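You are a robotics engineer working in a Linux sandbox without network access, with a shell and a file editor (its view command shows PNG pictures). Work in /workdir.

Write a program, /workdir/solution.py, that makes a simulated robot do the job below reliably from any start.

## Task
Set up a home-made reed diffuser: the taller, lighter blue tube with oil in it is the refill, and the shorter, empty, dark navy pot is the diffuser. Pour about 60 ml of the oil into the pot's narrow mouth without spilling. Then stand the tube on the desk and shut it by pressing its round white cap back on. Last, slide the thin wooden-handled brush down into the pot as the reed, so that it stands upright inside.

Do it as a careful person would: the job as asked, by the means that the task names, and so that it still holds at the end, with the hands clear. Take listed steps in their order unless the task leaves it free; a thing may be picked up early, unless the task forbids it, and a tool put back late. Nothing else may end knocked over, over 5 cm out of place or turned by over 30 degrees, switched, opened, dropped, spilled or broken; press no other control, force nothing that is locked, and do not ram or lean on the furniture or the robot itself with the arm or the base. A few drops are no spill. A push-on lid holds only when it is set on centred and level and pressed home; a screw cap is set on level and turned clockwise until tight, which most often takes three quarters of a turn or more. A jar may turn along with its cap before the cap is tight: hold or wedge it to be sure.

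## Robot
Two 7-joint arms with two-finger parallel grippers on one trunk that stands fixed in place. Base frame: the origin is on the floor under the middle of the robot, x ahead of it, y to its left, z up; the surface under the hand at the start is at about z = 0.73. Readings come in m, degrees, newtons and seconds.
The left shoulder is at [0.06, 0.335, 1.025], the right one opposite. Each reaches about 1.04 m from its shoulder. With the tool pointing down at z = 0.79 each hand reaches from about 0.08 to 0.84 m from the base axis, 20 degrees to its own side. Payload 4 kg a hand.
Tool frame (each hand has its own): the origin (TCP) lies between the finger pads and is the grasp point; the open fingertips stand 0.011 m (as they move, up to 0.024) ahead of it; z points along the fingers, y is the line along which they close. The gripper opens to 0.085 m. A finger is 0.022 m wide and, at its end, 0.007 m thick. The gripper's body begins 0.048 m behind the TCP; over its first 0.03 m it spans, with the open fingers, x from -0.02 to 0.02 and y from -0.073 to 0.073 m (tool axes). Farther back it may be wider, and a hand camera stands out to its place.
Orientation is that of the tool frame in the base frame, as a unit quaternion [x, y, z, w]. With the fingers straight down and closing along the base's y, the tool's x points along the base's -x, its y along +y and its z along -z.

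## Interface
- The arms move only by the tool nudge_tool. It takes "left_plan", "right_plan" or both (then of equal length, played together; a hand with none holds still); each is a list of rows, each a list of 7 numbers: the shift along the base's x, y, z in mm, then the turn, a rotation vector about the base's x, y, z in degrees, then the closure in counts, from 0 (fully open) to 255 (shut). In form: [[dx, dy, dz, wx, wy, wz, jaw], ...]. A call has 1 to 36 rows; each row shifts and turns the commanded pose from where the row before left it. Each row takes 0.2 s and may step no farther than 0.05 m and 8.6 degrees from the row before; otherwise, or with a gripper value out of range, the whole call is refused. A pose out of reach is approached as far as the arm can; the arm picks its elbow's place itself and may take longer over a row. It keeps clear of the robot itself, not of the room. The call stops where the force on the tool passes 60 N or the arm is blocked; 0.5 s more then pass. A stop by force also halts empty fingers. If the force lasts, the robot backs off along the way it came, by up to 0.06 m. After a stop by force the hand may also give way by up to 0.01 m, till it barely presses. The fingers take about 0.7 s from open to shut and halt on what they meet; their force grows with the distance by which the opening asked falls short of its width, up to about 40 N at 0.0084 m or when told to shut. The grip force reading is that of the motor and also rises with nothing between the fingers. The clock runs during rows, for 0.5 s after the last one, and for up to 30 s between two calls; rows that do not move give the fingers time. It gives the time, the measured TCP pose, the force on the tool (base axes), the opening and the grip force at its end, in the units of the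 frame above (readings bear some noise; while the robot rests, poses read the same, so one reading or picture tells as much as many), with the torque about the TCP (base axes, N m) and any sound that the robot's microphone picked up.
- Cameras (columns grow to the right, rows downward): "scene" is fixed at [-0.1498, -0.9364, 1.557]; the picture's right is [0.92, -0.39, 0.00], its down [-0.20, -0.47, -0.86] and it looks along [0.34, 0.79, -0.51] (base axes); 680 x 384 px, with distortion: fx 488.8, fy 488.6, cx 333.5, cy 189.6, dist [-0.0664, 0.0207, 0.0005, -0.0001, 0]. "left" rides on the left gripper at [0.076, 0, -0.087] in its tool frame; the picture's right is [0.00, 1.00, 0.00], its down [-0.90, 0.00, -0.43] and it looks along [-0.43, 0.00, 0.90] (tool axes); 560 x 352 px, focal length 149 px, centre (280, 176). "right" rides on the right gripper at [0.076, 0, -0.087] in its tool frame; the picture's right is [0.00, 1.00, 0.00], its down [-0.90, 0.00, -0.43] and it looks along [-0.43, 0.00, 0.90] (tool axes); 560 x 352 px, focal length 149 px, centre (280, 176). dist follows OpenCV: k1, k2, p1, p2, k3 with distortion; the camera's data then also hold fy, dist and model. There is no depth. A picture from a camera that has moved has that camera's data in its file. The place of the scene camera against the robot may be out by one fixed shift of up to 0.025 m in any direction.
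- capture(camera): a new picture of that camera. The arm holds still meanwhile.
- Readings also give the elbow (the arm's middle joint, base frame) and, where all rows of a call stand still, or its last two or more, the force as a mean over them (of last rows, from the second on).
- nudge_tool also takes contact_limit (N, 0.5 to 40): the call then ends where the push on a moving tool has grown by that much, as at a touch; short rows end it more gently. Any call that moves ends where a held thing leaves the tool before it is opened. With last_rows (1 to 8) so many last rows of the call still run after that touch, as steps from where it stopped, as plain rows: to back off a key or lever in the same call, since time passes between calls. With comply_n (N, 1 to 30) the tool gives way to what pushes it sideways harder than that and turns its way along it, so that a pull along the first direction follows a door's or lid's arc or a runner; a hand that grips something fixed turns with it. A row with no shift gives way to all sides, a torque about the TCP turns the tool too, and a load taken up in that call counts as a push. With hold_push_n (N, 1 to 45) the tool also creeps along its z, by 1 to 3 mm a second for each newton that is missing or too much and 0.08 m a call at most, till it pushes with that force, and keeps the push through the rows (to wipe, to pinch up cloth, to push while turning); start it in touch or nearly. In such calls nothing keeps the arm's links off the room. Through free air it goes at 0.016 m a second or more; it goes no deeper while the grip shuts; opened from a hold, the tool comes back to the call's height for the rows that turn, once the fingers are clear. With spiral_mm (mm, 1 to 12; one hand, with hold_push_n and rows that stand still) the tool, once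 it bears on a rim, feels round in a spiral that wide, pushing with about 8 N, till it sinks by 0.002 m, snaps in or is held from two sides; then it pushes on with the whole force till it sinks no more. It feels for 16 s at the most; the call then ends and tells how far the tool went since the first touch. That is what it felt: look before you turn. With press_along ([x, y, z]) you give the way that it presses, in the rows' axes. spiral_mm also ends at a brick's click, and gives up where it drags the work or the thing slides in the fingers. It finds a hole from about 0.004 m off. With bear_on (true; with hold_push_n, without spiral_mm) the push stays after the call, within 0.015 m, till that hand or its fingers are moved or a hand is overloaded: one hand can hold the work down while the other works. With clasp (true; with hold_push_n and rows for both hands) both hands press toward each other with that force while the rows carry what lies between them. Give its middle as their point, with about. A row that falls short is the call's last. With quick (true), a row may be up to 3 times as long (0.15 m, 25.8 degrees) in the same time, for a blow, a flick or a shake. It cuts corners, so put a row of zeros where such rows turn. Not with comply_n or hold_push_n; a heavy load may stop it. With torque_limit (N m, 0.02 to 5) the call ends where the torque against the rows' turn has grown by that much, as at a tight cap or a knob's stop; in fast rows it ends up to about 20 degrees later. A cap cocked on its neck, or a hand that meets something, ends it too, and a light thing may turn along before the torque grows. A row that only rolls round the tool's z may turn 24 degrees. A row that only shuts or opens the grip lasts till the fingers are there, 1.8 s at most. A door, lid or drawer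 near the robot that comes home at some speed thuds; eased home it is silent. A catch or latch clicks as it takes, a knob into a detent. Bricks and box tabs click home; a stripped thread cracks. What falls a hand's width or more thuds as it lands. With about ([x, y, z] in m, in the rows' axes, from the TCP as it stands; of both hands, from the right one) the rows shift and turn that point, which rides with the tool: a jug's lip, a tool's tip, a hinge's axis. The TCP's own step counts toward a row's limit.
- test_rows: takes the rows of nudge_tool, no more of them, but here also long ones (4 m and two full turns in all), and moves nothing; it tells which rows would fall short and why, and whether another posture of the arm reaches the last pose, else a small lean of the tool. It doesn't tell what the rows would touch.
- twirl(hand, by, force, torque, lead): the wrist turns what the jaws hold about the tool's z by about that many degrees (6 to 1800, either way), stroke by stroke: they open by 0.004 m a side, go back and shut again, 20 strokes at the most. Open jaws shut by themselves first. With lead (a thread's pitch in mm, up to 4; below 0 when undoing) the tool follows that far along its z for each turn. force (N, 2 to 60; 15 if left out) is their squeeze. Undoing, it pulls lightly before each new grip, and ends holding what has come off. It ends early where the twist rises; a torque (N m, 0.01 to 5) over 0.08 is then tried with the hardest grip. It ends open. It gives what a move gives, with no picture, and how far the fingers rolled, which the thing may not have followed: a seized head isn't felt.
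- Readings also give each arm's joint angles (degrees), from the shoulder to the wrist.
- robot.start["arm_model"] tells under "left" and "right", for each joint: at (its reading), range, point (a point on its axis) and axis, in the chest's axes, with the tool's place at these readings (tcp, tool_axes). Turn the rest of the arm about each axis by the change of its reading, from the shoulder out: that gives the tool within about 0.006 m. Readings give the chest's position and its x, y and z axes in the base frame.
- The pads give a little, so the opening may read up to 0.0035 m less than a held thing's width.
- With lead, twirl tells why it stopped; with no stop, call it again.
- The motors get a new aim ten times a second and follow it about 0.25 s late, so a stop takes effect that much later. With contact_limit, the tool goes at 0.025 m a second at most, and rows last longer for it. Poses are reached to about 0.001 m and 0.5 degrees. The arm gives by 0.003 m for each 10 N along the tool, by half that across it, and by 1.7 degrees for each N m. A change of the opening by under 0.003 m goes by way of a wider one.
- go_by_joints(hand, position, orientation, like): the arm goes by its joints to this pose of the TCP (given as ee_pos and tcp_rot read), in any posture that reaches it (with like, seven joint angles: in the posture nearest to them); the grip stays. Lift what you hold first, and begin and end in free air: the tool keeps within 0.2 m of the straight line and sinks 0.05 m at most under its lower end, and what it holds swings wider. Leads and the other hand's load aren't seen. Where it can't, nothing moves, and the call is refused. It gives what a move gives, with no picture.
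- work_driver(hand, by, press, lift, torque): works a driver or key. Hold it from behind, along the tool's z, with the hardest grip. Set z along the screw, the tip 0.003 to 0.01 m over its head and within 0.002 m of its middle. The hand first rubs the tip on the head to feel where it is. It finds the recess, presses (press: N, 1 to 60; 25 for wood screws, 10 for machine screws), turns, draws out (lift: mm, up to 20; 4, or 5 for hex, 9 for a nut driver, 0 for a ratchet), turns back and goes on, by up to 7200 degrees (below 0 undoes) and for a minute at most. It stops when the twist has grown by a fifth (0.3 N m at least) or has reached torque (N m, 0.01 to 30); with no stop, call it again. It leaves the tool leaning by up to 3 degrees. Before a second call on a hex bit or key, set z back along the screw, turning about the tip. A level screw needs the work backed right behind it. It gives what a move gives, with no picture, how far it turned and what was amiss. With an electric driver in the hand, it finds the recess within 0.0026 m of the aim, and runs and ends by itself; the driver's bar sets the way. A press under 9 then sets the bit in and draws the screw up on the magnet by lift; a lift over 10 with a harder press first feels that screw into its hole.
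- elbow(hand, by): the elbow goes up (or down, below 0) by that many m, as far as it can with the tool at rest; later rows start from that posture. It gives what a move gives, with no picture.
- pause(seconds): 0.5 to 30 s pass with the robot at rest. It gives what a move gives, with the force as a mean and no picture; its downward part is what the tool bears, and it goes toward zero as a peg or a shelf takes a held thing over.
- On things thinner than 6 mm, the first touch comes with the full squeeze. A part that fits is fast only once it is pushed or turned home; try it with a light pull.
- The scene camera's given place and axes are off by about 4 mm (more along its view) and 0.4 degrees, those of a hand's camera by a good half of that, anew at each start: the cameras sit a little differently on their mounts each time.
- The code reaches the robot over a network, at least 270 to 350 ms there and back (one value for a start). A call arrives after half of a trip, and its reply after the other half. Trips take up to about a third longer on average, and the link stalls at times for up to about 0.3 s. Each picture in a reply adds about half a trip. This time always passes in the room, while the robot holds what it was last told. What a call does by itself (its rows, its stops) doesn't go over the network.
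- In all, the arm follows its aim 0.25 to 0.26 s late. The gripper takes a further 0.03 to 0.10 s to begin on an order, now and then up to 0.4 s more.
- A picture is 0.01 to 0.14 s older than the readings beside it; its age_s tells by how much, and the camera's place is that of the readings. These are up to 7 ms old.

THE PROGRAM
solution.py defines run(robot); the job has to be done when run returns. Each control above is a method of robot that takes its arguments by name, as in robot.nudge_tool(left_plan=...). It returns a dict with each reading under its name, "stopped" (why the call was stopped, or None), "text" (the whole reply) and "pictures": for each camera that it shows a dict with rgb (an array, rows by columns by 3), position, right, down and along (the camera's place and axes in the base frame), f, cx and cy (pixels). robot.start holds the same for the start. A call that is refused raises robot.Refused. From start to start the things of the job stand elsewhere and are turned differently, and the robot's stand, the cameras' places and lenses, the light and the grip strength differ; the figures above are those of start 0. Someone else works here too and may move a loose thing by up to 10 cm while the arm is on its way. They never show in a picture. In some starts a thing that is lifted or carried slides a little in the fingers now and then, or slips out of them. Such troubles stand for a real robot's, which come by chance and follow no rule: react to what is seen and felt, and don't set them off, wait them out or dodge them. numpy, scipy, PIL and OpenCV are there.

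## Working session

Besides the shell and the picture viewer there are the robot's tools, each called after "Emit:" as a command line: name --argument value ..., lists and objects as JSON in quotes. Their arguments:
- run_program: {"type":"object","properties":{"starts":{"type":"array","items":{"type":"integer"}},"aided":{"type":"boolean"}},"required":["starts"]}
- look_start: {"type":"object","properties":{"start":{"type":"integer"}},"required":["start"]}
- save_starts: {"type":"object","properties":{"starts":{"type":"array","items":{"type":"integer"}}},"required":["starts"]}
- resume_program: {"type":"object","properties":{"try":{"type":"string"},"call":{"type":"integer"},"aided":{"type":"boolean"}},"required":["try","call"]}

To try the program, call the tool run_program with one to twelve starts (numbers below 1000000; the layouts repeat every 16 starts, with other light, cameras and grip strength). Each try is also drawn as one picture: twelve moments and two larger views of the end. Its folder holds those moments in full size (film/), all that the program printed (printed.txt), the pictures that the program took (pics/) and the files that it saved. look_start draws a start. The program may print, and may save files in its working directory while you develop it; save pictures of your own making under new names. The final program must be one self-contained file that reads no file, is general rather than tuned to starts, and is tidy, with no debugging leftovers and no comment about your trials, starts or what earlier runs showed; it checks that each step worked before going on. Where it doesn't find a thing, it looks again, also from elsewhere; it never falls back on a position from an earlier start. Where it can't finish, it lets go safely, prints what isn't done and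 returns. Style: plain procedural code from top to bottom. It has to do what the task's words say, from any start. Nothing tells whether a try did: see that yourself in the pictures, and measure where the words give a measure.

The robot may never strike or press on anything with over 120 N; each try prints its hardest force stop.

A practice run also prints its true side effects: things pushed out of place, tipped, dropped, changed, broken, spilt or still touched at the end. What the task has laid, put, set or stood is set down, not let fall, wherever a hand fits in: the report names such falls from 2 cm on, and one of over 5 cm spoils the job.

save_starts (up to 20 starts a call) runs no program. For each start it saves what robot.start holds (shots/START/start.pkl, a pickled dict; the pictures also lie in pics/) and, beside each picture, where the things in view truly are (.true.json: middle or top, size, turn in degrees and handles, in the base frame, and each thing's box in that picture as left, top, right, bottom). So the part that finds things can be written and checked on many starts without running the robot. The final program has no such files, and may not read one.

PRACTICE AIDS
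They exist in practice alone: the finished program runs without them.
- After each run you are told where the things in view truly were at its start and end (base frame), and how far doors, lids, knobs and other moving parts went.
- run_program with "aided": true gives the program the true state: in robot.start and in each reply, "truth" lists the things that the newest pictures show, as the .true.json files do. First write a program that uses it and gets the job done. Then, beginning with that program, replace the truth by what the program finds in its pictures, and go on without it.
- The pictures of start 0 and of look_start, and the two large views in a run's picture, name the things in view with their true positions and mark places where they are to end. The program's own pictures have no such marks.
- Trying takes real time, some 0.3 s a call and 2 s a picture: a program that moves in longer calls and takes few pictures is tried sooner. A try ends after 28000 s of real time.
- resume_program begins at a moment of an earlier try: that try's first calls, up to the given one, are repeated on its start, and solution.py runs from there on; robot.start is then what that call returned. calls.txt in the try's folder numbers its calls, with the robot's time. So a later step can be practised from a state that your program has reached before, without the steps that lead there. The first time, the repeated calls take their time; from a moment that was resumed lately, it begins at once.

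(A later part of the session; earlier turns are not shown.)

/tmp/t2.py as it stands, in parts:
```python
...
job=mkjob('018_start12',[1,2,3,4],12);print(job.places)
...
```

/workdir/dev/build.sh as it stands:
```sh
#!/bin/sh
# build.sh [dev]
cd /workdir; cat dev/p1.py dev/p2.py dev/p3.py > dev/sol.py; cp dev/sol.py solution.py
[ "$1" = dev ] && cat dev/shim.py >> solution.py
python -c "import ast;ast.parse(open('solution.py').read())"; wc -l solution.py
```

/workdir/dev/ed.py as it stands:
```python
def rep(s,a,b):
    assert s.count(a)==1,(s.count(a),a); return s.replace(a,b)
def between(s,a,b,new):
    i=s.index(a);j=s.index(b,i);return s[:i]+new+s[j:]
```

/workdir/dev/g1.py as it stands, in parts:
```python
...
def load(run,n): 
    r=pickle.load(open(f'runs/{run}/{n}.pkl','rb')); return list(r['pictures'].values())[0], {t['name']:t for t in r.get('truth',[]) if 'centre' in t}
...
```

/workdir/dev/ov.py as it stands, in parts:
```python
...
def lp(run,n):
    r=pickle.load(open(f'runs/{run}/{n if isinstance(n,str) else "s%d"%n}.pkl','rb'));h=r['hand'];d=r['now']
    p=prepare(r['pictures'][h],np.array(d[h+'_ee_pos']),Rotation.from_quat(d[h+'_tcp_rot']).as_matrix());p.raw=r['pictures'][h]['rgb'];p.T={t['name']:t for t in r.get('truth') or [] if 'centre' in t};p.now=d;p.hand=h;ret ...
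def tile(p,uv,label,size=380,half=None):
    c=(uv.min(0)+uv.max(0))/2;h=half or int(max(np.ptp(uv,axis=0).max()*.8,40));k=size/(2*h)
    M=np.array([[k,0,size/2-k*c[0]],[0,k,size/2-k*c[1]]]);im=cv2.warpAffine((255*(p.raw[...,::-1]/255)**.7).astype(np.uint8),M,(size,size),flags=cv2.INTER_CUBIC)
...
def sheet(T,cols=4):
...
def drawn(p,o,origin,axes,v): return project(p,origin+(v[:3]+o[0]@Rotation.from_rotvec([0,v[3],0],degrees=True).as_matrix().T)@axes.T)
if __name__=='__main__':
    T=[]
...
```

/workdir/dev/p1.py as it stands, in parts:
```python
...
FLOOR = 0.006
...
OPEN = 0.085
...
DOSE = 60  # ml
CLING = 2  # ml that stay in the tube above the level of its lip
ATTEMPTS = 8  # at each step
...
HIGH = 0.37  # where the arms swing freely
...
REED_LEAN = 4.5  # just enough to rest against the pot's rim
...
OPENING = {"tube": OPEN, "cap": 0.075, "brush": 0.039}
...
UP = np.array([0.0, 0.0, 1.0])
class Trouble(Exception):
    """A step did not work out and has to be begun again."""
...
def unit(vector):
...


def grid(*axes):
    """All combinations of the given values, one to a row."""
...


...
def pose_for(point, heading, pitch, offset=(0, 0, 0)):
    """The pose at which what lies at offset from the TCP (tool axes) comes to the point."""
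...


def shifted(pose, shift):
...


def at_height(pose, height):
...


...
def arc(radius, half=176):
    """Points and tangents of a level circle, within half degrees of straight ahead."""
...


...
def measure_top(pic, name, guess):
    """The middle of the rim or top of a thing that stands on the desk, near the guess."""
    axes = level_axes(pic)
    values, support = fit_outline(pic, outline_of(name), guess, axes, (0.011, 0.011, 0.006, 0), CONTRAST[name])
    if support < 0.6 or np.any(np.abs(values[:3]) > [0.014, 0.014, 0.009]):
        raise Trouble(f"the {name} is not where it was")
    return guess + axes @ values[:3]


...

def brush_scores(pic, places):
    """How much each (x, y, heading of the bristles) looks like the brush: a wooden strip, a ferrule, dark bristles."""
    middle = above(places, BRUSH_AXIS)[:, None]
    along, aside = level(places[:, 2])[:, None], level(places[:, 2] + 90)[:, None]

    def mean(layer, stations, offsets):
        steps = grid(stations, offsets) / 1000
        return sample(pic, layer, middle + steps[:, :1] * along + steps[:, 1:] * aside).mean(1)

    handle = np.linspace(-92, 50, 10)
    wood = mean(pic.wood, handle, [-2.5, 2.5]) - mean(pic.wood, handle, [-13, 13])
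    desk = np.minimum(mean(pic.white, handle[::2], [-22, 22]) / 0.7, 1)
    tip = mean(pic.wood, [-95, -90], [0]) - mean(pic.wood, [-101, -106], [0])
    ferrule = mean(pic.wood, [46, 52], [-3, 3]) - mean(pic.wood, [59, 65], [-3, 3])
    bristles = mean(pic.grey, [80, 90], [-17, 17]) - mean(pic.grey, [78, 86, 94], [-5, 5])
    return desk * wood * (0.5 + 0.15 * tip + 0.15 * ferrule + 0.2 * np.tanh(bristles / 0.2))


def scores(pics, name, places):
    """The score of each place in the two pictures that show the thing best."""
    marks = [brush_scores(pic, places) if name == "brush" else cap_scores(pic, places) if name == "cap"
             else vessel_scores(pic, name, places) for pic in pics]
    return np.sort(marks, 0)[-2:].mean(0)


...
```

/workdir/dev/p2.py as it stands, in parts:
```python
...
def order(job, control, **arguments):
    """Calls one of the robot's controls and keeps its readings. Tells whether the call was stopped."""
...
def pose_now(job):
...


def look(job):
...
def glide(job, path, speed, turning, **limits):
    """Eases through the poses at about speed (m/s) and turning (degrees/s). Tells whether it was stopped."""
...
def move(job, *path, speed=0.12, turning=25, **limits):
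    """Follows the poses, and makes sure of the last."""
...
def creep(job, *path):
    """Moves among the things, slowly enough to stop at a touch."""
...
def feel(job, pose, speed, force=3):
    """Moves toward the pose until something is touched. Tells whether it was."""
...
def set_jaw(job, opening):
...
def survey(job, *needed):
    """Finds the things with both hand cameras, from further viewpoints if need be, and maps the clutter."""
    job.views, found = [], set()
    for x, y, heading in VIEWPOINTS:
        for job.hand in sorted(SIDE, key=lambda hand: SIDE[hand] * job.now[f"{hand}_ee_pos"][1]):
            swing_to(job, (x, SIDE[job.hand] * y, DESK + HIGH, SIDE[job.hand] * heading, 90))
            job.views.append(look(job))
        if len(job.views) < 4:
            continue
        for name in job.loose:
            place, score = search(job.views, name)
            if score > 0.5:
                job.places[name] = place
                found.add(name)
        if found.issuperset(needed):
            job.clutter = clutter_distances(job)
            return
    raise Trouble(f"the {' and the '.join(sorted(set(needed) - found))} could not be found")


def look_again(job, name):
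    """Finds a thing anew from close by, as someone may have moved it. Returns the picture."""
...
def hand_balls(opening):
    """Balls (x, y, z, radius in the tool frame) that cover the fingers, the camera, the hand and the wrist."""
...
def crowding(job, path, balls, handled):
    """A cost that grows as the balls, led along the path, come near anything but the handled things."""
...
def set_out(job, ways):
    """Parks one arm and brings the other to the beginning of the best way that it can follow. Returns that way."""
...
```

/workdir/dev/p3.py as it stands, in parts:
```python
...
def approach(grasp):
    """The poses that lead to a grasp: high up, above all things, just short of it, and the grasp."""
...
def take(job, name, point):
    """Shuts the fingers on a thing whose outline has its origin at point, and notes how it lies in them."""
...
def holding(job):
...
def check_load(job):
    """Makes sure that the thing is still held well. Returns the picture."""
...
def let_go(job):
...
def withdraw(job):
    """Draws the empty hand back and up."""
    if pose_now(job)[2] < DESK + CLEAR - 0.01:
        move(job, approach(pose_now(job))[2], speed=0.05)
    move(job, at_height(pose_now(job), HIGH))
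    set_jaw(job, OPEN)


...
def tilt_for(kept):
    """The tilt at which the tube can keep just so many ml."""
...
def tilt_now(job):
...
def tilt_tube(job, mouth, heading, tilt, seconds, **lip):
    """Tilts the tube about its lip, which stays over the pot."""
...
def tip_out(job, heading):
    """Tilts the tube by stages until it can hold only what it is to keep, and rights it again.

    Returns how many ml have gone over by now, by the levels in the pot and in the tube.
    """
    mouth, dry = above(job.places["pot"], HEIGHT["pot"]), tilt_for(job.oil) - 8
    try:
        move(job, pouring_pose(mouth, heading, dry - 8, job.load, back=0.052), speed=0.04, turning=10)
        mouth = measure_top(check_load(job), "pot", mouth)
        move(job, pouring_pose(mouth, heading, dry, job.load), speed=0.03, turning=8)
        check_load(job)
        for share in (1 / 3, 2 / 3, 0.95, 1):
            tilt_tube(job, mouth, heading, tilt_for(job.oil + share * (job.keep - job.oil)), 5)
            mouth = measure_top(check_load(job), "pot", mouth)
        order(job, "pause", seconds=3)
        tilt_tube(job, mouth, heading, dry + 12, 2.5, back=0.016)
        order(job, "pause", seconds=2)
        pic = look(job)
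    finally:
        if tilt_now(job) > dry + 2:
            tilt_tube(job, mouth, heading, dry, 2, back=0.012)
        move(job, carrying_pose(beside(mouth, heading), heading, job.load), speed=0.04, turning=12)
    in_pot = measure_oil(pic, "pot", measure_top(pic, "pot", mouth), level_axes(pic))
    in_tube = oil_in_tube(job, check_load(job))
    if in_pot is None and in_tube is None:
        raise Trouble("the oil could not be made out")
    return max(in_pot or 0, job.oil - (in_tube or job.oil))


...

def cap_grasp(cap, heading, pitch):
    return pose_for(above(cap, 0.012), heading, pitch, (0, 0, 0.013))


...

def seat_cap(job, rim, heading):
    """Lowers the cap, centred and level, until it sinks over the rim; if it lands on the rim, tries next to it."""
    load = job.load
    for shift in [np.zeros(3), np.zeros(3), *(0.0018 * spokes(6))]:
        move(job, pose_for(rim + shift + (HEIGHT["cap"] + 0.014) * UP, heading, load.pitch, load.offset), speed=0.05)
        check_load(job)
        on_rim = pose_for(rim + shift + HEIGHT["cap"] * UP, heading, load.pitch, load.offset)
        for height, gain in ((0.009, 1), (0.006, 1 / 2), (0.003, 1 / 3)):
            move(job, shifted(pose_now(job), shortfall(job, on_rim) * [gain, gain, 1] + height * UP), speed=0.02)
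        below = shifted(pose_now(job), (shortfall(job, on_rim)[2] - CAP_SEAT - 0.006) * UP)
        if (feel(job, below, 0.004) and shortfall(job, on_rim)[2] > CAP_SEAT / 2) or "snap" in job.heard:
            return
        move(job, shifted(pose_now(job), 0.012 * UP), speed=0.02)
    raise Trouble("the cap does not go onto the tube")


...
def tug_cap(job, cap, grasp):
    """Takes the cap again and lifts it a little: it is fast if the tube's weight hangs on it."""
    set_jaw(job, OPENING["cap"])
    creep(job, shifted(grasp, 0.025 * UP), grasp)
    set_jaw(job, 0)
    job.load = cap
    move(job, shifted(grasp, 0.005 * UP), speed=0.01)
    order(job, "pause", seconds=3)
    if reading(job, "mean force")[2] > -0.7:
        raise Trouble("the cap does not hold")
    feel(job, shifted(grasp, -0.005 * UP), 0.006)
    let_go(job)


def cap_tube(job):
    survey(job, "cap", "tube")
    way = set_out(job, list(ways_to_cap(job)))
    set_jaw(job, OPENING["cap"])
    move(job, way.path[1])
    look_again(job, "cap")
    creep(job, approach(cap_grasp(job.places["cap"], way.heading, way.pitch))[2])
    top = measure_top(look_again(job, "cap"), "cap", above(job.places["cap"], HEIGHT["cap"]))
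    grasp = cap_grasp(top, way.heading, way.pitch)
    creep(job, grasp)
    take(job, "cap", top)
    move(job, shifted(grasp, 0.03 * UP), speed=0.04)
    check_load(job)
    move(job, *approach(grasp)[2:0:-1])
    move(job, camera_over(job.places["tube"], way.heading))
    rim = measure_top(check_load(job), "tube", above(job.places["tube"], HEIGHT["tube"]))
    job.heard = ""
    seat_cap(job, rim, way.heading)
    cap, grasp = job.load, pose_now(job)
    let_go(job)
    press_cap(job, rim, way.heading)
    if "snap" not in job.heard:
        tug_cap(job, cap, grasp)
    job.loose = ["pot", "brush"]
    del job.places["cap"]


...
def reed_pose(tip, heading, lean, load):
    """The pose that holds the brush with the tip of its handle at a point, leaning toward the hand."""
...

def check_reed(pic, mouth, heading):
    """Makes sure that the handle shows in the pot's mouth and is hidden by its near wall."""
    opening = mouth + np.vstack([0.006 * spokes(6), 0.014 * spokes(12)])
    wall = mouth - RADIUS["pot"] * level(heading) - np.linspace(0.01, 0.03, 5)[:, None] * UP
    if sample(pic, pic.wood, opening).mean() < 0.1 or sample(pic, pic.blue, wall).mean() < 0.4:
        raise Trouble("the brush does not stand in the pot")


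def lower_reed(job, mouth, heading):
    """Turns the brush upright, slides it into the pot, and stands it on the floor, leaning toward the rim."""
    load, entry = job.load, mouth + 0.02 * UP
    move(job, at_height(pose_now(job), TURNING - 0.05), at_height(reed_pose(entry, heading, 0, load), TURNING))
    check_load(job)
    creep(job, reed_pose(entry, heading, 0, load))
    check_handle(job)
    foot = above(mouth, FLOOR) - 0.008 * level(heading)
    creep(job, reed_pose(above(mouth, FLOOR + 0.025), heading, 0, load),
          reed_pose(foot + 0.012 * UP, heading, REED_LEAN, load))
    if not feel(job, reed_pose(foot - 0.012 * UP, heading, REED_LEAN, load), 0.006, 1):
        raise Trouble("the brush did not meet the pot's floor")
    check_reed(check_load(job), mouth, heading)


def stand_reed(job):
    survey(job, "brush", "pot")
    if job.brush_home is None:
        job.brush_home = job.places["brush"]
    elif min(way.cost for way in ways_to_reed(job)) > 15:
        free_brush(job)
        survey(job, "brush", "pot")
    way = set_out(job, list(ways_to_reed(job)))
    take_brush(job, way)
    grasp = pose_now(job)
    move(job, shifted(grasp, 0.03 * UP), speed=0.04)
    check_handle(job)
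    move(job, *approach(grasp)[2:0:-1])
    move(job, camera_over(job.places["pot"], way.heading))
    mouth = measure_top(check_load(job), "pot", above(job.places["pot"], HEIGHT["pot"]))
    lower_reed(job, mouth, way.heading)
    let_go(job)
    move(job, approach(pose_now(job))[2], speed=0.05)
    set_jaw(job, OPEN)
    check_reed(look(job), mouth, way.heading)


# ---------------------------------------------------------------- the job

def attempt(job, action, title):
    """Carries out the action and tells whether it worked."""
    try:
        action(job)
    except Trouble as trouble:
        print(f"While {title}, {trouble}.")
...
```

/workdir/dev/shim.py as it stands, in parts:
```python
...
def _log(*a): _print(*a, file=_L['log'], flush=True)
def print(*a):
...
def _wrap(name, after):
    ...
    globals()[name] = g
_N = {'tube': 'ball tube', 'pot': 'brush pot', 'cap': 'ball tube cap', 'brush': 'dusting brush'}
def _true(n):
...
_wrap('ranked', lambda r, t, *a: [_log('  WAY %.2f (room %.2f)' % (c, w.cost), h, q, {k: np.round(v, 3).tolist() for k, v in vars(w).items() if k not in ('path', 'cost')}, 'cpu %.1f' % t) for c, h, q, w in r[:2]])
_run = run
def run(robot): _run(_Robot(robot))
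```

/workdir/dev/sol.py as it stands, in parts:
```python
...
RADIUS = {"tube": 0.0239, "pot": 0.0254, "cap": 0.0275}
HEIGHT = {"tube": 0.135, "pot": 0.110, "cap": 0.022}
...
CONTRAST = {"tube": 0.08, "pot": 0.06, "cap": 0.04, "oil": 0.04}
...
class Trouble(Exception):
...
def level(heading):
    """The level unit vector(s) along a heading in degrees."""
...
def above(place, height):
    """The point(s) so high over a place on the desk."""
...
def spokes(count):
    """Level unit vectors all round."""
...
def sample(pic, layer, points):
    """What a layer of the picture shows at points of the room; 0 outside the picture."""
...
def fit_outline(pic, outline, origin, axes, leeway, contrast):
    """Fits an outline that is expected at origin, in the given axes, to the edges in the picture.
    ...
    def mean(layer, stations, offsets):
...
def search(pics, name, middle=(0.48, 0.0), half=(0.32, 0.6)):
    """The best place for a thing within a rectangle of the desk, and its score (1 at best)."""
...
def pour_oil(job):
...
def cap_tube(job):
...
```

```bash
cd /workdir && for s in 12 9 1 4 13 7 10 14; do echo -n "$s: "; grep -B1 -E "top pot|pot is not where" runs/019_start$s/log.txt | grep -o "sup [0-9.]*" | tr '\n' ' ' | sed 's/sup //g'; echo; done; cat > dev/t20.py <<'E'
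import sys; sys.path.insert(0,'dev')
from ov import *
T=[]
for run,k in [('019_start10',44),('019_start10',45)]:
    F=pickle.load(open(f'runs/{run}/fits.pkl','rb'));n,o,origin,axes,lee,(v,s)=F[k];p=lp(run,n);uv=drawn(p,o,origin,axes,v)
    T.append(tile(p,uv,f'{run} {k} {s:.2f}'));T.append(tile(p,np.array([uv.min(0),uv.max(0)]),''))
sheet(T)
E
python dev/t20.py
```

```text
12: 0.76 0.88 0.88 0.92 0.91 0.97 0.94 
9: 0.90 1.00 0.90 0.88 0.92 1.00 0.82 
1: 0.85 0.94 1.00 0.91 0.98 0.99 0.87 
4: 0.80 0.95 0.94 0.95 0.90 0.98 0.88 0.93 0.92 0.92 0.91 0.98 0.72 
13: 0.67 0.90 0.95 0.86 0.90 0.98 0.81 0.92 0.89 0.90 0.92 0.98 
7: 0.62 0.94 0.85 0.93 0.91 0.98 0.63 0.95 0.86 0.87 0.88 0.98 0.72 
10: 0.64 0.94 0.91 0.95 0.95 0.96 0.50 0.51 0.51 
14: 0.70 0.99 0.98 0.95 0.93 1.00 0.78 
```

View /workdir/dev/v.png

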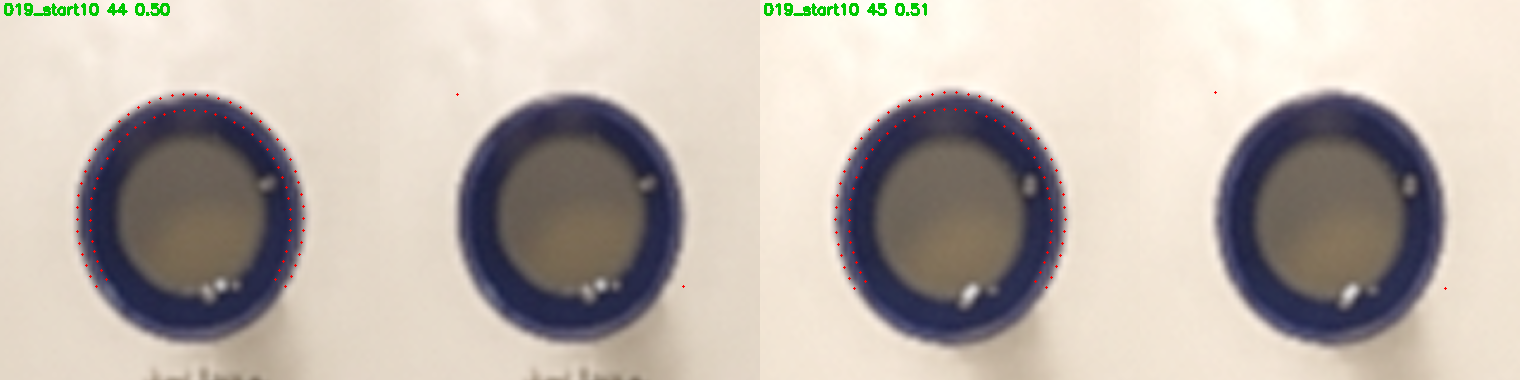

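```bash
cd /workdir && nproc && cat > dev/t21.py <<'E'
import sys,glob,re; sys.path.insert(0,'dev')
from ov import *
import sol
from multiprocessing import Pool
def cap_scores(pic, places):
    top, ring = above(places, HEIGHT["cap"])[:, None], RADIUS["cap"] * spokes(20)
    inner, outer = sample(pic, pic.grey, top + 0.84 * ring), sample(pic, pic.grey, top + 1.13 * ring)
    edge = np.tanh((inner - outer) / (inner + 0.01) / 0.05).mean(1)
    white = sample(pic, pic.white, top + 0.8 * ring).mean(1)
    around = sample(pic, pic.bare, top + 2.2 * ring).mean(1)
    s=edge * white * np.minimum(around / 0.45, 1)
    return s*(np.linalg.norm(places-EX[0],axis=1)>0.04)
EX=[np.array([9,9])]
sol.cap_scores=cap_scores
def ink(pic,place):
    top, ring = above(place, HEIGHT["cap"]), RADIUS["cap"] * spokes(20)
    middle = top + np.vstack([0.15 * ring[::4], 0.35 * ring[::2]])
    return sample(pic, pic.ink, middle).mean() - np.median(sample(pic, pic.ink, top + 0.7 * ring[::2]))
def one(run):
    L=open(f'runs/{run}/log.txt').read().split('\n');last=[];out=[]
    for l in L:
        m=re.match(r'  pic (\d+)',l)
        if m: last.append(int(m[1]))
        if 'search cap' in l:
            close='go_by' not in [x for x in L[:L.index(l)] if x.startswith('  c')][-1]
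            pics=[lp(run,n) for n in last[-(1 if close else 4):]]
            T=[p.T['ball tube cap'] for p in pics if 'ball tube cap' in p.T]
            if not T or T[0]['centre'][2]>0.8: continue
            t=np.array(T[0]['centre'][:2]);EX[0]=np.array([9,9])
            pl,s=search(pics,'cap',t,(.04,.04)) if close else search(pics,'cap')
            EX[0]=t;p2,s2=search(pics,'cap')
            out.append('%s %s tilt %d err %.0f s %.2f ink %.3f | false %.2f %s'%(run,'close' if close else 'far  ',T[0].get('tilt',0),np.linalg.norm(pl-t)*1000,s,max(ink(p,pl) for p in pics),s2,p2*1000))
    return out
if __name__=='__main__':
    runs=[r.split('/')[1] for r in sorted(glob.glob('runs/01[89]_start*'))]
    with Pool(4) as P: O=sum(P.map(one,runs),[])
    open('dev/o.txt','w').write('\n'.join(O))
E
timeout 550 python dev/t21.py; grep "tilt 180" dev/o.txt; echo; for k in far close; do grep $k dev/o.txt | sort -k8,8n | head -5;  grep $k dev/o.txt | sort -k13,13nr | head -4; grep $k dev/o.txt | grep "tilt 0" | sort -k10,10n | head -4; done; wc -l dev/o.txt
```

```text
2
019_start13 far   tilt 180 err 1 s 0.96 ink 0.001 | false 0.56 [ 601. -213.]
019_start13 far   tilt 180 err 2 s 0.93 ink 0.004 | false 0.70 [ 652. -151.]
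019_start13 close tilt 180 err 2 s 0.89 ink 0.002 | false 0.71 [577.5 -22. ]
019_start13 far   tilt 180 err 2 s 0.96 ink 0.001 | false 0.55 [ 581.  -205.5]
019_start13 far   tilt 180 err 2 s 0.92 ink 0.006 | false 0.70 [ 652. -151.]
019_start13 close tilt 180 err 2 s 0.89 ink -0.002 | false 0.68 [710.5 -25. ]
019_start13 far   tilt 180 err 2 s 0.96 ink 0.001 | false 0.54 [ 596. -213.]
019_start13 far   tilt 180 err 2 s 0.93 ink 0.007 | false 0.71 [ 652.5 -151.5]
019_start13 close tilt 180 err 6 s 0.98 ink 0.000 | false 0.78 [651. -66.]

018_start12 far   tilt 0 err 270 s 0.57 ink 0.001 | false 0.57 [ 594.  -305.5]
018_start12 far   tilt 0 err 279 s 0.57 ink 0.001 | false 0.57 [ 602. -308.]
018_start12 far   tilt 0 err 278 s 0.58 ink 0.001 | false 0.58 [ 601.5 -306. ]
018_start12 far   tilt 0 err 281 s 0.58 ink 0.002 | false 0.58 [ 605.5 -305.5]
018_start12 far   tilt 0 err 278 s 0.59 ink 0.001 | false 0.59 [ 602.5 -305.5]
018_start12 far   tilt 0 err 116 s 0.76 ink 0.001 | false 0.76 [ 455.  -219.5]
019_start13 far   tilt 180 err 2 s 0.93 ink 0.007 | false 0.71 [ 652.5 -151.5]
019_start13 far   tilt 180 err 2 s 0.92 ink 0.006 | false 0.70 [ 652. -151.]
019_start13 far   tilt 180 err 2 s 0.93 ink 0.004 | false 0.70 [ 652. -151.]
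018_start12 far   tilt 0 err 116 s 0.76 ink 0.001 | false 0.76 [ 455.  -219.5]
018_start12 far   tilt 0 err 270 s 0.57 ink 0.001 | false 0.57 [ 594.  -305.5]
018_start12 far   tilt 0 err 278 s 0.58 ink 0.001 | false 0.58 [ 601.5 -306. ]
018_start12 far   tilt 0 err 278 s 0.59 ink 0.001 | false 0.59 [ 602.5 -305.5]
018_start12 close tilt 0 err 13 s 0.00 ink 0.009 | false 0.83 [ 579.5 -119. ]
018_start12 close tilt 0 err 15 s 0.00 ink -0.002 | false 0.82 [ 579.  -119.5]
018_start12 close tilt 0 err 17 s 0.00 ink 0.009 | false 0.83 [ 580. -120.]
019_start1 close tilt 0 err 5 s 0.77 ink 0.039 | false 0.62 [ 369.  -319.5]
019_start9 close tilt 0 err 4 s 0.78 ink 0.051 | false 0.66 [ 414.  -321.5]
018_start12 close tilt 0 err 13 s 0.00 ink 0.009 | false 0.83 [ 579.5 -119. ]
018_start12 close tilt 0 err 17 s 0.00 ink 0.009 | false 0.83 [ 580. -120.]
018_start12 close tilt 0 err 15 s 0.00 ink -0.002 | false 0.82 [ 579.  -119.5]
019_start12 close tilt 0 err 3 s 1.00 ink 0.056 | false 0.80 [ 309.  -241.5]
018_start12 close tilt 0 err 15 s 0.00 ink -0.002 | false 0.82 [ 579.  -119.5]
018_start12 close tilt 0 err 13 s 0.00 ink 0.009 | false 0.83 [ 579.5 -119. ]
018_start12 close tilt 0 err 17 s 0.00 ink 0.009 | false 0.83 [ 580. -120.]
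019_start13 close tilt 0 err 5 s 0.92 ink 0.027 | false 0.79 [ 355.5 -186.5]
80 dev/o.txt
```

```bash
cd /workdir && grep -v 018_start12 dev/o.txt > dev/o2.txt; for k in far close; do grep $k dev/o2.txt | sort -k8,8n | head -3;  grep $k dev/o2.txt | sort -k13,13nr | head -3; grep $k dev/o2.txt | grep "tilt 0" | sort -k10,10n | head -4; done; cat > dev/t22.py <<'E'
import sys,glob,re; sys.path.insert(0,'dev')
from ov import *
from multiprocessing import Pool
def one(run):
    F=pickle.load(open(f'runs/{run}/fits.pkl','rb'));rng=np.random.default_rng(1);out=[]
    for k,(n,o,origin,axes,lee,(v,s)) in enumerate(F):
        if lee[0]!=0.011 or rng.random()<.5: continue
        name={0.0254:'pot',0.0239:'tube',0.0275:'cap'}[round(np.linalg.norm(o[0][0]),4)];p=lp(run,n);true=origin+axes@v[:3]
        for d in (0.018,0.03,0.05):
            g=true+d*level(rng.uniform(0,360))
            v2,s2=fit_outline(p,o,g,axes,lee,CONTRAST[name]);e=np.linalg.norm((g+axes@v2[:3]-true)[:2])*1000
            if e>4 and not np.any(np.abs(v2[:3]) > [0.014, 0.014, 0.009]): out.append((round(s2,2),name,run,k,d,round(e),round(s,2)))
    return out
if __name__=='__main__':
    runs=[r.split('/')[1] for r in sorted(glob.glob('runs/019_start*'))]
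    with Pool(2) as P: O=sum(P.map(one,runs),[])
    print(len(O));[print(*o) for o in sorted(O)[::-1][:14]]
E
timeout 550 python dev/t22.py;  for n in tube cap; do grep -h -B1 -E "top $n" runs/019_start*/log.txt | grep -o "sup [0-9.]*" | sort | head -8 | tr '\n' ' '; echo; done
```

```text
019_start10 far   tilt 0 err 1 s 0.92 ink 0.038 | false 0.62 [537. 215.]
019_start13 far   tilt 180 err 2 s 0.92 ink 0.006 | false 0.70 [ 652. -151.]
019_start14 far   tilt 0 err 8 s 0.92 ink 0.034 | false 0.55 [ 444. -170.]
019_start13 far   tilt 180 err 2 s 0.93 ink 0.007 | false 0.71 [ 652.5 -151.5]
019_start13 far   tilt 180 err 2 s 0.92 ink 0.006 | false 0.70 [ 652. -151.]
019_start13 far   tilt 180 err 2 s 0.93 ink 0.004 | false 0.70 [ 652. -151.]
019_start14 far   tilt 0 err 8 s 0.92 ink 0.034 | false 0.55 [ 444. -170.]
019_start10 far   tilt 0 err 1 s 0.92 ink 0.038 | false 0.62 [537. 215.]
019_start10 far   tilt 0 err 2 s 0.96 ink 0.044 | false 0.54 [ 579. -258.]
019_start7 far   tilt 0 err 4 s 0.97 ink 0.046 | false 0.61 [ 606.  -265.5]
019_start1 close tilt 0 err 5 s 0.77 ink 0.039 | false 0.62 [ 369.  -319.5]
019_start9 close tilt 0 err 4 s 0.78 ink 0.051 | false 0.66 [ 414.  -321.5]
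018_start9 close tilt 0 err 4 s 0.79 ink 0.044 | false 0.66 [ 414.  -318.5]
019_start12 close tilt 0 err 3 s 1.00 ink 0.056 | false 0.80 [ 309.  -241.5]
019_start13 close tilt 0 err 5 s 0.92 ink 0.027 | false 0.79 [ 355.5 -186.5]
019_start4 close tilt 0 err 2 s 1.00 ink 0.052 | false 0.79 [ 264.5 -236. ]
019_start13 close tilt 0 err 5 s 0.92 ink 0.027 | false 0.79 [ 355.5 -186.5]
019_start1 close tilt 0 err 5 s 0.77 ink 0.039 | false 0.62 [ 369.  -319.5]
019_start10 close tilt 0 err 6 s 0.93 ink 0.041 | false 0.75 [ 354.  -242.5]
019_start7 close tilt 0 err 6 s 0.79 ink 0.042 | false 0.63 [ 415.5 -273.5]
107
0.59 pot 019_start4 54 0.018 5 0.92
0.54 tube 019_start9 0 0.018 6 0.93
0.53 cap 019_start4 77 0.018 10 0.92
0.5 cap 019_start7 59 0.03 24 0.94
0.49 tube 019_start4 0 0.018 6 0.78
0.48 cap 019_start7 59 0.018 7 0.94
0.45 tube 019_start7 0 0.018 6 0.74
0.45 pot 019_start9 19 0.05 50 0.9
0.44 tube 019_start7 0 0.05 52 0.74
0.44 pot 019_start10 21 0.05 36 0.91
0.41 tube 019_start4 0 0.05 49 0.78
0.41 pot 019_start9 16 0.03 32 1.0
0.4 pot 019_start14 22 0.03 30 0.99
0.39 tube 019_start12 0 0.05 49 0.91
sup 0.74 sup 0.75 sup 0.76 sup 0.76 sup 0.77 sup 0.78 sup 0.81 sup 0.87 
sup 0.89 sup 0.91 sup 0.92 sup 0.94 sup 0.94 sup 0.95 sup 0.95 sup 0.99 
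```

```bash
cd /workdir && for n in tube pot brush; do grep -h "search $n" runs/019_start*/log.txt | grep -v TRUE | awk '{print $NF}' | sort -n | head -8 | tr '\n' ' '; echo; done
cp -r dev dev_bak019; cat > dev/e20.py <<'E'
import sys; sys.path.insert(0,'dev')
from ed import *
s=open('dev/p1.py').read()
s=rep(s,'''    if support < 0.6 or np.any(np.abs(values[:3]) > [0.014, 0.014, 0.009]):
        raise Trouble(f"the {name} is not where it was")
    return guess + axes @ values[:3]
''','''    top = guess + axes @ values[:3]
    outer = fit_outline(pic, arc(RADIUS[name], 100), top, axes, (0, 0, 0, 0), CONTRAST[name])[1]
    if (support < 0.6 and outer < 0.85) or np.any(np.abs(values[:3]) > [0.014, 0.014, 0.009]):
        raise Trouble(f"the {name} is not where it was")
    return top
''')
s=between(s,'def cap_scores','def brush_scores','''def cap_scores(pic, places):
    """How much each place looks like the cap: a white disc on the bare desk that is lighter than its edge."""
    top, ring = above(places, HEIGHT["cap"])[:, None], RADIUS["cap"] * spokes(20)
    inner, outer = sample(pic, pic.grey, top + 0.84 * ring), sample(pic, pic.grey, top + 1.13 * ring)
    edge = np.tanh((inner - outer) / (inner + 0.01) / 0.05).mean(1)
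    white = sample(pic, pic.white, top + 0.8 * ring).mean(1)
    around = sample(pic, pic.bare, top + 2.2 * ring).mean(1)
    return (np.maximum(edge, 0) * white * np.minimum(around / 0.45, 1)) ** 2


def shows_print(pic, top):
    """Whether the cap's upper face is the printed one."""
    middle = sample(pic, pic.ink, top + np.vstack([0.004 * spokes(5), 0.01 * spokes(10)]))
    return middle.mean() - np.median(sample(pic, pic.ink, top + 0.019 * spokes(10))) > 0.017


''')
s=rep(s,'''def scores(pics, name, places):''','''def reed_scores(pic, pot):
    """How much the picture shows a wooden handle that rises from the pot, for each way that it may lean."""
    leans = grid(np.arange(0, 360, 10), [0.1, 0.25, 0.4])
    rays, rises = level(leans[:, :1]), np.linspace(0, 0.035, 8)[:, None]
    handle = above(pot, HEIGHT["pot"]) + 0.017 * rays + rises * (UP + leans[:, 1:, None] * rays)
    aside = 0.02 * unit(np.cross(UP, handle - pic.eye))
    return (sample(pic, pic.wood, handle) - sample(pic, pic.wood, handle + [aside, -aside]).mean(0)).mean(1)


def scores(pics, name, places):''')
s=rep(s,'CLING = 2  #','CLING = 3.5  #')
open('dev/p1.py','w').write(s)

s=open('dev/p2.py').read()
s=rep(s,'if score > 0.5:','if score > 0.55:')
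open('dev/p2.py','w').write(s)

s=open('dev/p3.py').read()
s=rep(s,'''    move(job, at_height(pose_now(job), HIGH))
    set_jaw(job, OPEN)''','''    glide(job, [at_height(pose_now(job), HIGH)], 0.12, 25)
    set_jaw(job, OPEN)''')
s=rep(s,'''        for share in (1 / 3, 2 / 3, 0.95, 1):
            tilt_tube(job, mouth, heading, tilt_for(job.oil + share * (job.keep - job.oil)), 5)
            mouth = measure_top(check_load(job), "pot", mouth)
''','''        for tilt in tilt_for(job.oil + np.array([1 / 3, 2 / 3, 0.9, 1, 1, 1]) * (job.keep - job.oil)):
            if tilt_now(job) < tilt - 0.5:
                tilt_tube(job, mouth, heading, tilt, 5)
                mouth = measure_top(check_load(job), "pot", mouth)
''')
s=rep(s,'''by the levels in the pot and in the tube.''','''by the tilt and by the levels in the pot and in the tube.''')
s=rep(s,'''    return max(in_pot or 0, job.oil - (in_tube or job.oil))''','''    amounts = [job.oil - job.keep - CLING, in_pot, None if in_tube is None else job.oil - in_tube]
    return np.median([amount for amount in amounts if amount is not None])''')
s=rep(s,'''def cap_grasp(cap, heading, pitch):
    return pose_for(above(cap, 0.012), heading, pitch, (0, 0, 0.013))''','''def cap_grasp(cap, heading, pitch, height=0.012):
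    return pose_for(above(cap, height), heading, pitch, (0, 0, 0.013))''')
s=rep(s,'''def seat_cap(job, rim, heading):''','''def ways_to_turn(job):
    """The ways to rock the hand to and fro over the cap."""
    cap = job.places["cap"]
    for heading in np.arange(-180, 180, 15):
        path = [*approach(cap_grasp(cap, heading, 90)), *(cap_grasp(cap, heading, pitch) for pitch in (40, 85, 130))]
        yield SimpleNamespace(path=path, heading=heading, pitch=90,
                              cost=crowding(job, path, hand_balls(OPENING["cap"]), {"cap"}))


def reach_cap(job, way):
    """Brings the open fingers round the cap. Returns the middle of its upper face."""
    set_jaw(job, OPENING["cap"])
    move(job, way.path[1])
    job.views.append(look_again(job, "cap"))
    creep(job, approach(cap_grasp(job.places["cap"], way.heading, way.pitch))[2])
    top = measure_top(look_again(job, "cap"), "cap", above(job.places["cap"], HEIGHT["cap"]))
    creep(job, cap_grasp(top, way.heading, way.pitch))
    return top


def turn_cap_over(job):
    """Turns the cap over by two quarter turns, standing it on its edge in between."""
    way = set_out(job, list(ways_to_turn(job)))
    place = reach_cap(job, way)
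    for start, end in ((0.015, RADIUS["cap"]), (RADIUS["cap"], 0.015)):
        creep(job, cap_grasp(place, way.heading, 85, start), cap_grasp(place, way.heading, 40, start))
        set_jaw(job, 0)
        try:
            move(job, *(cap_grasp(place, way.heading, pitch, 0.04) for pitch in (40, 85, 130)), speed=0.04)
            feel(job, cap_grasp(place, way.heading, 130, end - 0.004), 0.008)
        finally:
            set_jaw(job, OPENING["cap"])
        place = place - 0.008 * level(way.heading)
    creep(job, cap_grasp(place, way.heading, 90, 0.04))


def seat_cap(job, rim, heading):''')
s=between(s,'''    set_jaw(job, OPENING["cap"])
    move(job, way.path[1])
    look_again(job, "cap")''','''    take(job, "cap", top)''','''    top = reach_cap(job, way)
    if not any(shows_print(pic, top) for pic in job.views):
        withdraw(job)
        turn_cap_over(job)
        raise Trouble("the cap lay upside down and had to be turned over")
    grasp = pose_now(job)
''')
s=rep(s,'''def check_reed(pic, mouth, heading):
    """Makes sure that the handle shows in the pot's mouth and is hidden by its near wall."""''','''def check_entry(pic, mouth, heading):
    """Makes sure that the held handle shows in the pot's mouth and is hidden by its near wall."""''')
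s=rep(s,'''        raise Trouble("the brush does not stand in the pot")''','''        raise Trouble("the brush has missed the pot")''')
s=between(s,'''    foot = above(mouth, FLOOR) - 0.008''','''def stand_reed''','''    creep(job, reed_pose(mouth - 0.04 * UP, heading, 0, load))
    foot = above(mouth, FLOOR) - 0.008 * level(heading)
    inside = [reed_pose(above(mouth, FLOOR + 0.025), heading, 0, load),
              reed_pose(foot + 0.012 * UP, heading, REED_LEAN, load)]
    if not (glide(job, inside, 0.02, 12, contact_limit=1) or feel(job, shifted(inside[1], -0.024 * UP), 0.006, 1)):
        raise Trouble("the brush did not meet the pot's floor")
    check_entry(look(job), mouth, heading)


''')
s=between(s,'''    lower_reed(job, mouth, way.heading)
    let_go''','''# ---------------------------------------------------------------- the job''','''    try:
        lower_reed(job, mouth, way.heading)
    except Trouble:
        if holding(job):
            raise
        print("The brush has slipped out of the fingers over the pot.")
    let_go(job)
    withdraw(job)
    survey(job, "pot")
    if np.sort([reed_scores(pic, job.places["pot"]) for pic in job.views], 0)[-2:].mean(0).max() < 0.5:
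        raise Trouble("the brush does not stand in the pot")


''')
open('dev/p3.py','w').write(s)
s=open('dev/shim.py').read()
s=rep(s,"_run = run\n","_wrap('reed_scores', lambda r, t, *a: _log('     reed %.2f' % r.max(), r.argmax()))\n_wrap('tip_out', lambda r, t, *a: _log('     OIL est %.1f' % r))\n_run = run\n")
open('dev/shim.py','w').write(s)
E
python dev/e20.py && dev/build.sh dev && sed -n 236,246p runs/019_start13/calls.txt | cut -c1-150
```

```text
1231 solution.py
236 591.7 s nudge_tool
237 592.1 s capture
238 594.1 s nudge_tool
239 596.4 s nudge_tool
240 600.1 s nudge_tool
241 601.8 s nudge_tool
242 610.1 s go_by_joints
243 610.5 s capture
244 614.9 s go_by_joints
245 615.3 s capture
246 618.0 s go_by_joints
```

```bash
cd /workdir && for n in tube pot brush; do grep -h "search $n" runs/019_start*/log.txt | sed 's/ TRUE.*//' | awk '{print $NF}' | sort -n | head -12 | tr '\n' ' '; echo; done
cat > dev/build.sh <<'E'
#!/bin/sh
# build.sh [dev [first step 1..3]]
cd /workdir; cat dev/p1.py dev/p2.py dev/p3.py > dev/sol.py; cp dev/sol.py solution.py
[ "$1" = dev ] && cat dev/shim.py >> solution.py
[ "${2:-1}" -ge 2 ] && echo 'def pour_oil(job): order(job, "pause", seconds=0.5)' >> solution.py
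[ "${2:-1}" -ge 3 ] && echo 'def cap_tube(job): survey(job, "pot"); job.loose = ["pot", "brush"]; job.places.pop("cap", 0)' >> solution.py
python -c "import ast;ast.parse(open('solution.py').read())"; wc -l solution.py
E
dev/build.sh dev 2
```

```text
0.69 0.75 0.76 0.77 0.80 0.82 0.90 0.91 0.91 0.91 0.91 0.91 
0.76 0.78 0.78 0.78 0.79 0.80 0.84 0.84 0.85 0.89 0.90 0.90 
0.81 0.82 0.83 0.84 0.85 0.85 0.85 0.85 0.87 0.87 0.87 0.88 
1232 solution.py
```

Emit:
resume_program --try "019_start13" --call 241 --aided true

```text
start 13: the program ran to its end; ended at 952 s after 132 calls; force stops 0; side effects: none; picture: runs/020_start13/film.png
truly, at the start (base frame, m): ball tube middle [0.394, 0.042, 0.797], turned -61.0 degrees; brush pot middle [0.41, 0.336, 0.785], turned -92.0 degrees; dusting brush middle [0.4, -0.172, 0.734], turned -180.0 degrees; brush pot top [0.41, 0.336, 0.736], turned -92.0 degrees; mug middle [0.57, 0.35, 0.777], turned -140.0 degrees; ball tube cap middle [0.35, -0.1, 0.741], turned 180.0 degrees; sponge middle [0.545, 0.18, 0.746]
truly, at the end (base frame, m): ball tube middle [0.393, 0.058, 0.797], turned -23.0 degrees; brush pot middle [0.41, 0.336, 0.785], turned -92.0 degrees; dusting brush middle [0.401, 0.319, 0.833], turned 149.0 degrees; brush pot top [0.41, 0.336, 0.736], turned -92.0 degrees; mug middle [0.57, 0.35, 0.777], turned -140.0 degrees; ball tube cap middle [0.393, 0.058, 0.868], turned 180.0 degrees; usb stick middle [0.586, -0.275, 0.734], turned -110.0 degrees; sponge middle [0.545, 0.18, 0.746]; table tennis ball middle [0.585, -0.13, 0.754], turned 179.0 degrees; cracked ball middle [0.646, -0.147, 0.751], turned -83.0 degrees; plastic tub middle [0.817, 0.062, 0.956], turned 180.0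 degrees; table tennis ball middle [0.57, -0.065, 0.754], turned -15.0 degrees; table tennis ball middle [0.64, -0.075, 0.754], turned 82.0 degrees; ball tray middle [0.61, -0.08, 0.746], turned 180.0 degrees; gamepad plug middle [0.673, -0.511, 0.742], turned 13.0 degrees; wooden riser middle [0.817, 0.062, 0.809], turned 180.0 degrees
While capping the tube, the cap lay upside down and had to be turned over.
```

```bash
cd /workdir; grep -E "WAY|reed|snap|search cap" runs/020_start13/log.txt | sed 's/  */ /g' | cut -c1-140; grep -B22 "upside" runs/020_start13/log.txt | sed 's/ q \[[^]]*\]//; s/  */ /g' | cut -c1-110; dev/build.sh dev
```

```text
 search cap [ 362. -102.5] [] 0.93 
 WAY 2.43 (room 2.07) left [ 48.4 31.4 -13.6 54.9 7. 94.4 120.5] {'heading': -180, 'pitch': 90} cpu 0.5
 WAY 2.45 (room 2.07) left [ 48.4 31.4 -13.6 54.9 7.1 94.4 -59.5] {'heading': 0, 'pitch': 90} cpu 0.5
 search cap [ 360.5 -102.5] [] 0.81 TRUE [0.363, -0.101, 0.741] tilt 180
 search cap [ 364.5 -104.5] [] 0.95 TRUE [0.363, -0.101, 0.741] tilt 180
 WAY 8.35 (room 7.20) left [ 68.7 32.1 29.2 55.2 -15.1 95.8 -45. ] {'heading': 0, 'pitch': 90} cpu 0.3
 WAY 10.08 (room 7.51) left [ 48.6 31.8 -13.2 54.1 6.9 94.7 120.7] {'heading': -180, 'pitch': 90} cpu 0.3
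 search cap [ 366. -100.] [] 1.00 TRUE [0.363, -0.101, 0.741] tilt 180
 search cap [ 371.5 -102.5] [] 0.59 TRUE [0.363, -0.101, 0.741] tilt 180
 search cap [ 359. -102.] [] 0.94 TRUE [0.36, -0.1, 0.741] tilt 0
 WAY 1.51 (room 1.14) left [ 48.4 31.1 -14. 55.5 7.2 94.2 120.1] {'heading': -180, 'pitch': 90} cpu 0.5
 WAY 1.52 (room 1.14) left [ 48.5 31.1 -13.8 55.5 7.1 94.2 -59.8] {'heading': 0, 'pitch': 90} cpu 0.5
 search cap [ 357.5 -100. ] [] 0.87 TRUE [0.36, -0.1, 0.741] tilt 0
 search cap [ 363. -101.5] [] 0.92 TRUE [0.36, -0.1, 0.741] tilt 0
 c81 t824 nudge l [391.7 55.4 902.8 179.8 90.2] w0.0 F [-3.99, 2.45, 26.41] q [28, 27, -16, 102, 9, 52, 132] snap 
 WAY 1.48 (room 0.21) right [34.5 16.4 -4.6 77.9 8.9 92.2 49.3] {'heading': 60.0, 'grip': [100]} cpu 1.1
 WAY 1.77 (room 0.40) right [40.5 13.3 8.4 81.5 2.2 88.2 56.1] {'heading': 60.0, 'grip': [95]} cpu 1.1
 reed 0.47 74
 reed 0.79 49
 reed 0.34 52
 reed 0.91 69
 c28 t680 nudge l [ 364.5 -105. 924.1 0. 90.1] w75.4 F [-0.9, 0.6, -0.2] 
 pic 7
 search cap [ 366. -100.] [] 1.00 TRUE [0.363, -0.101, 0.741] tilt 180
 c30 t686 nudge l [ 365.4 -100. 809.7 0. 90.1] w75.4 F [-0.6, 0.2, 0.4] 
 pic 8
 search cap [ 371.5 -102.5] [] 0.59 TRUE [0.363, -0.101, 0.741] tilt 180
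 fit2 pic8 [-5.2 2.4 1.3 0. ] sup 0.95 cpu 0.1
 fit3 pic8 [ 0. -0. -0. 0.] sup 0.96 cpu 0.0
 top cap [ 366.3 -100.1 753.3] TRUE [0.363, -0.101, 0.741] tilt 180
 c32 t691 nudge l [367.4 -99.6 755.5 -0. 90.1] w75.4 F [0.5, 0.0, -0.9] 
 c33 t698 nudge l [ 356.2 -100.3 753.8 0.1 39.9] w75.4 F [-0.1, -0.3, 0.7] 
 c34 t700 nudge l [ 356.2 -100.2 753.8 0.1 39.9] w55.0 F [-0.01, 0.21, -0.08] 
 c35 t705 nudge l [ 372.8 -100.6 780.7 0.3 129.6] w55.0 F [0.1, 0.1, -0.5] 
 c36 t708 nudge l [ 375.6 -100.3 765.1 -0.3 130.2] w55.0 F [1.1, -0.3, 0.7] STOP stopped in row 11 (left hand)
 c37 t710 nudge l [375.9 -99.6 765.2 -0.3 130.2] w75.3 F [0.21, -0.08, 0.12] 
 c38 t715 nudge l [356.7 -99. 771.7 0.2 85.3] w75.3 F [0.4, -0.1, -0.4] 
 c39 t720 nudge l [ 348. -100.4 765.6 0.1 39.9] w75.3 F [0.1, -0.4, -1.0] 
 c40 t722 nudge l [ 348. -100.5 765.8 0. 39.9] w56.0 F [-0.02, 0.1, 0.16] 
 c41 t727 nudge l [ 366.7 -100. 779.6 0. 129.6] w56.0 F [-0.3, -0.9, -0.2] 
 c42 t731 nudge l [ 367. -100.2 755. -0.1 129.7] w56.0 F [0.0, 0.2, 0.7] STOP stopped in row 18 (left hand): t
 c43 t733 nudge l [ 368. -100.5 755. -0.1 129.7] w75.2 F [-0.06, -0.25, 0.17] 
 c44 t737 nudge l [ 350.3 -101.2 783.1 0.2 90. ] w75.2 F [-0.4, -0.1, 0.1] 
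!!!! While capping the tube, the cap lay upside down and had to be turned over.
1231 solution.py
```

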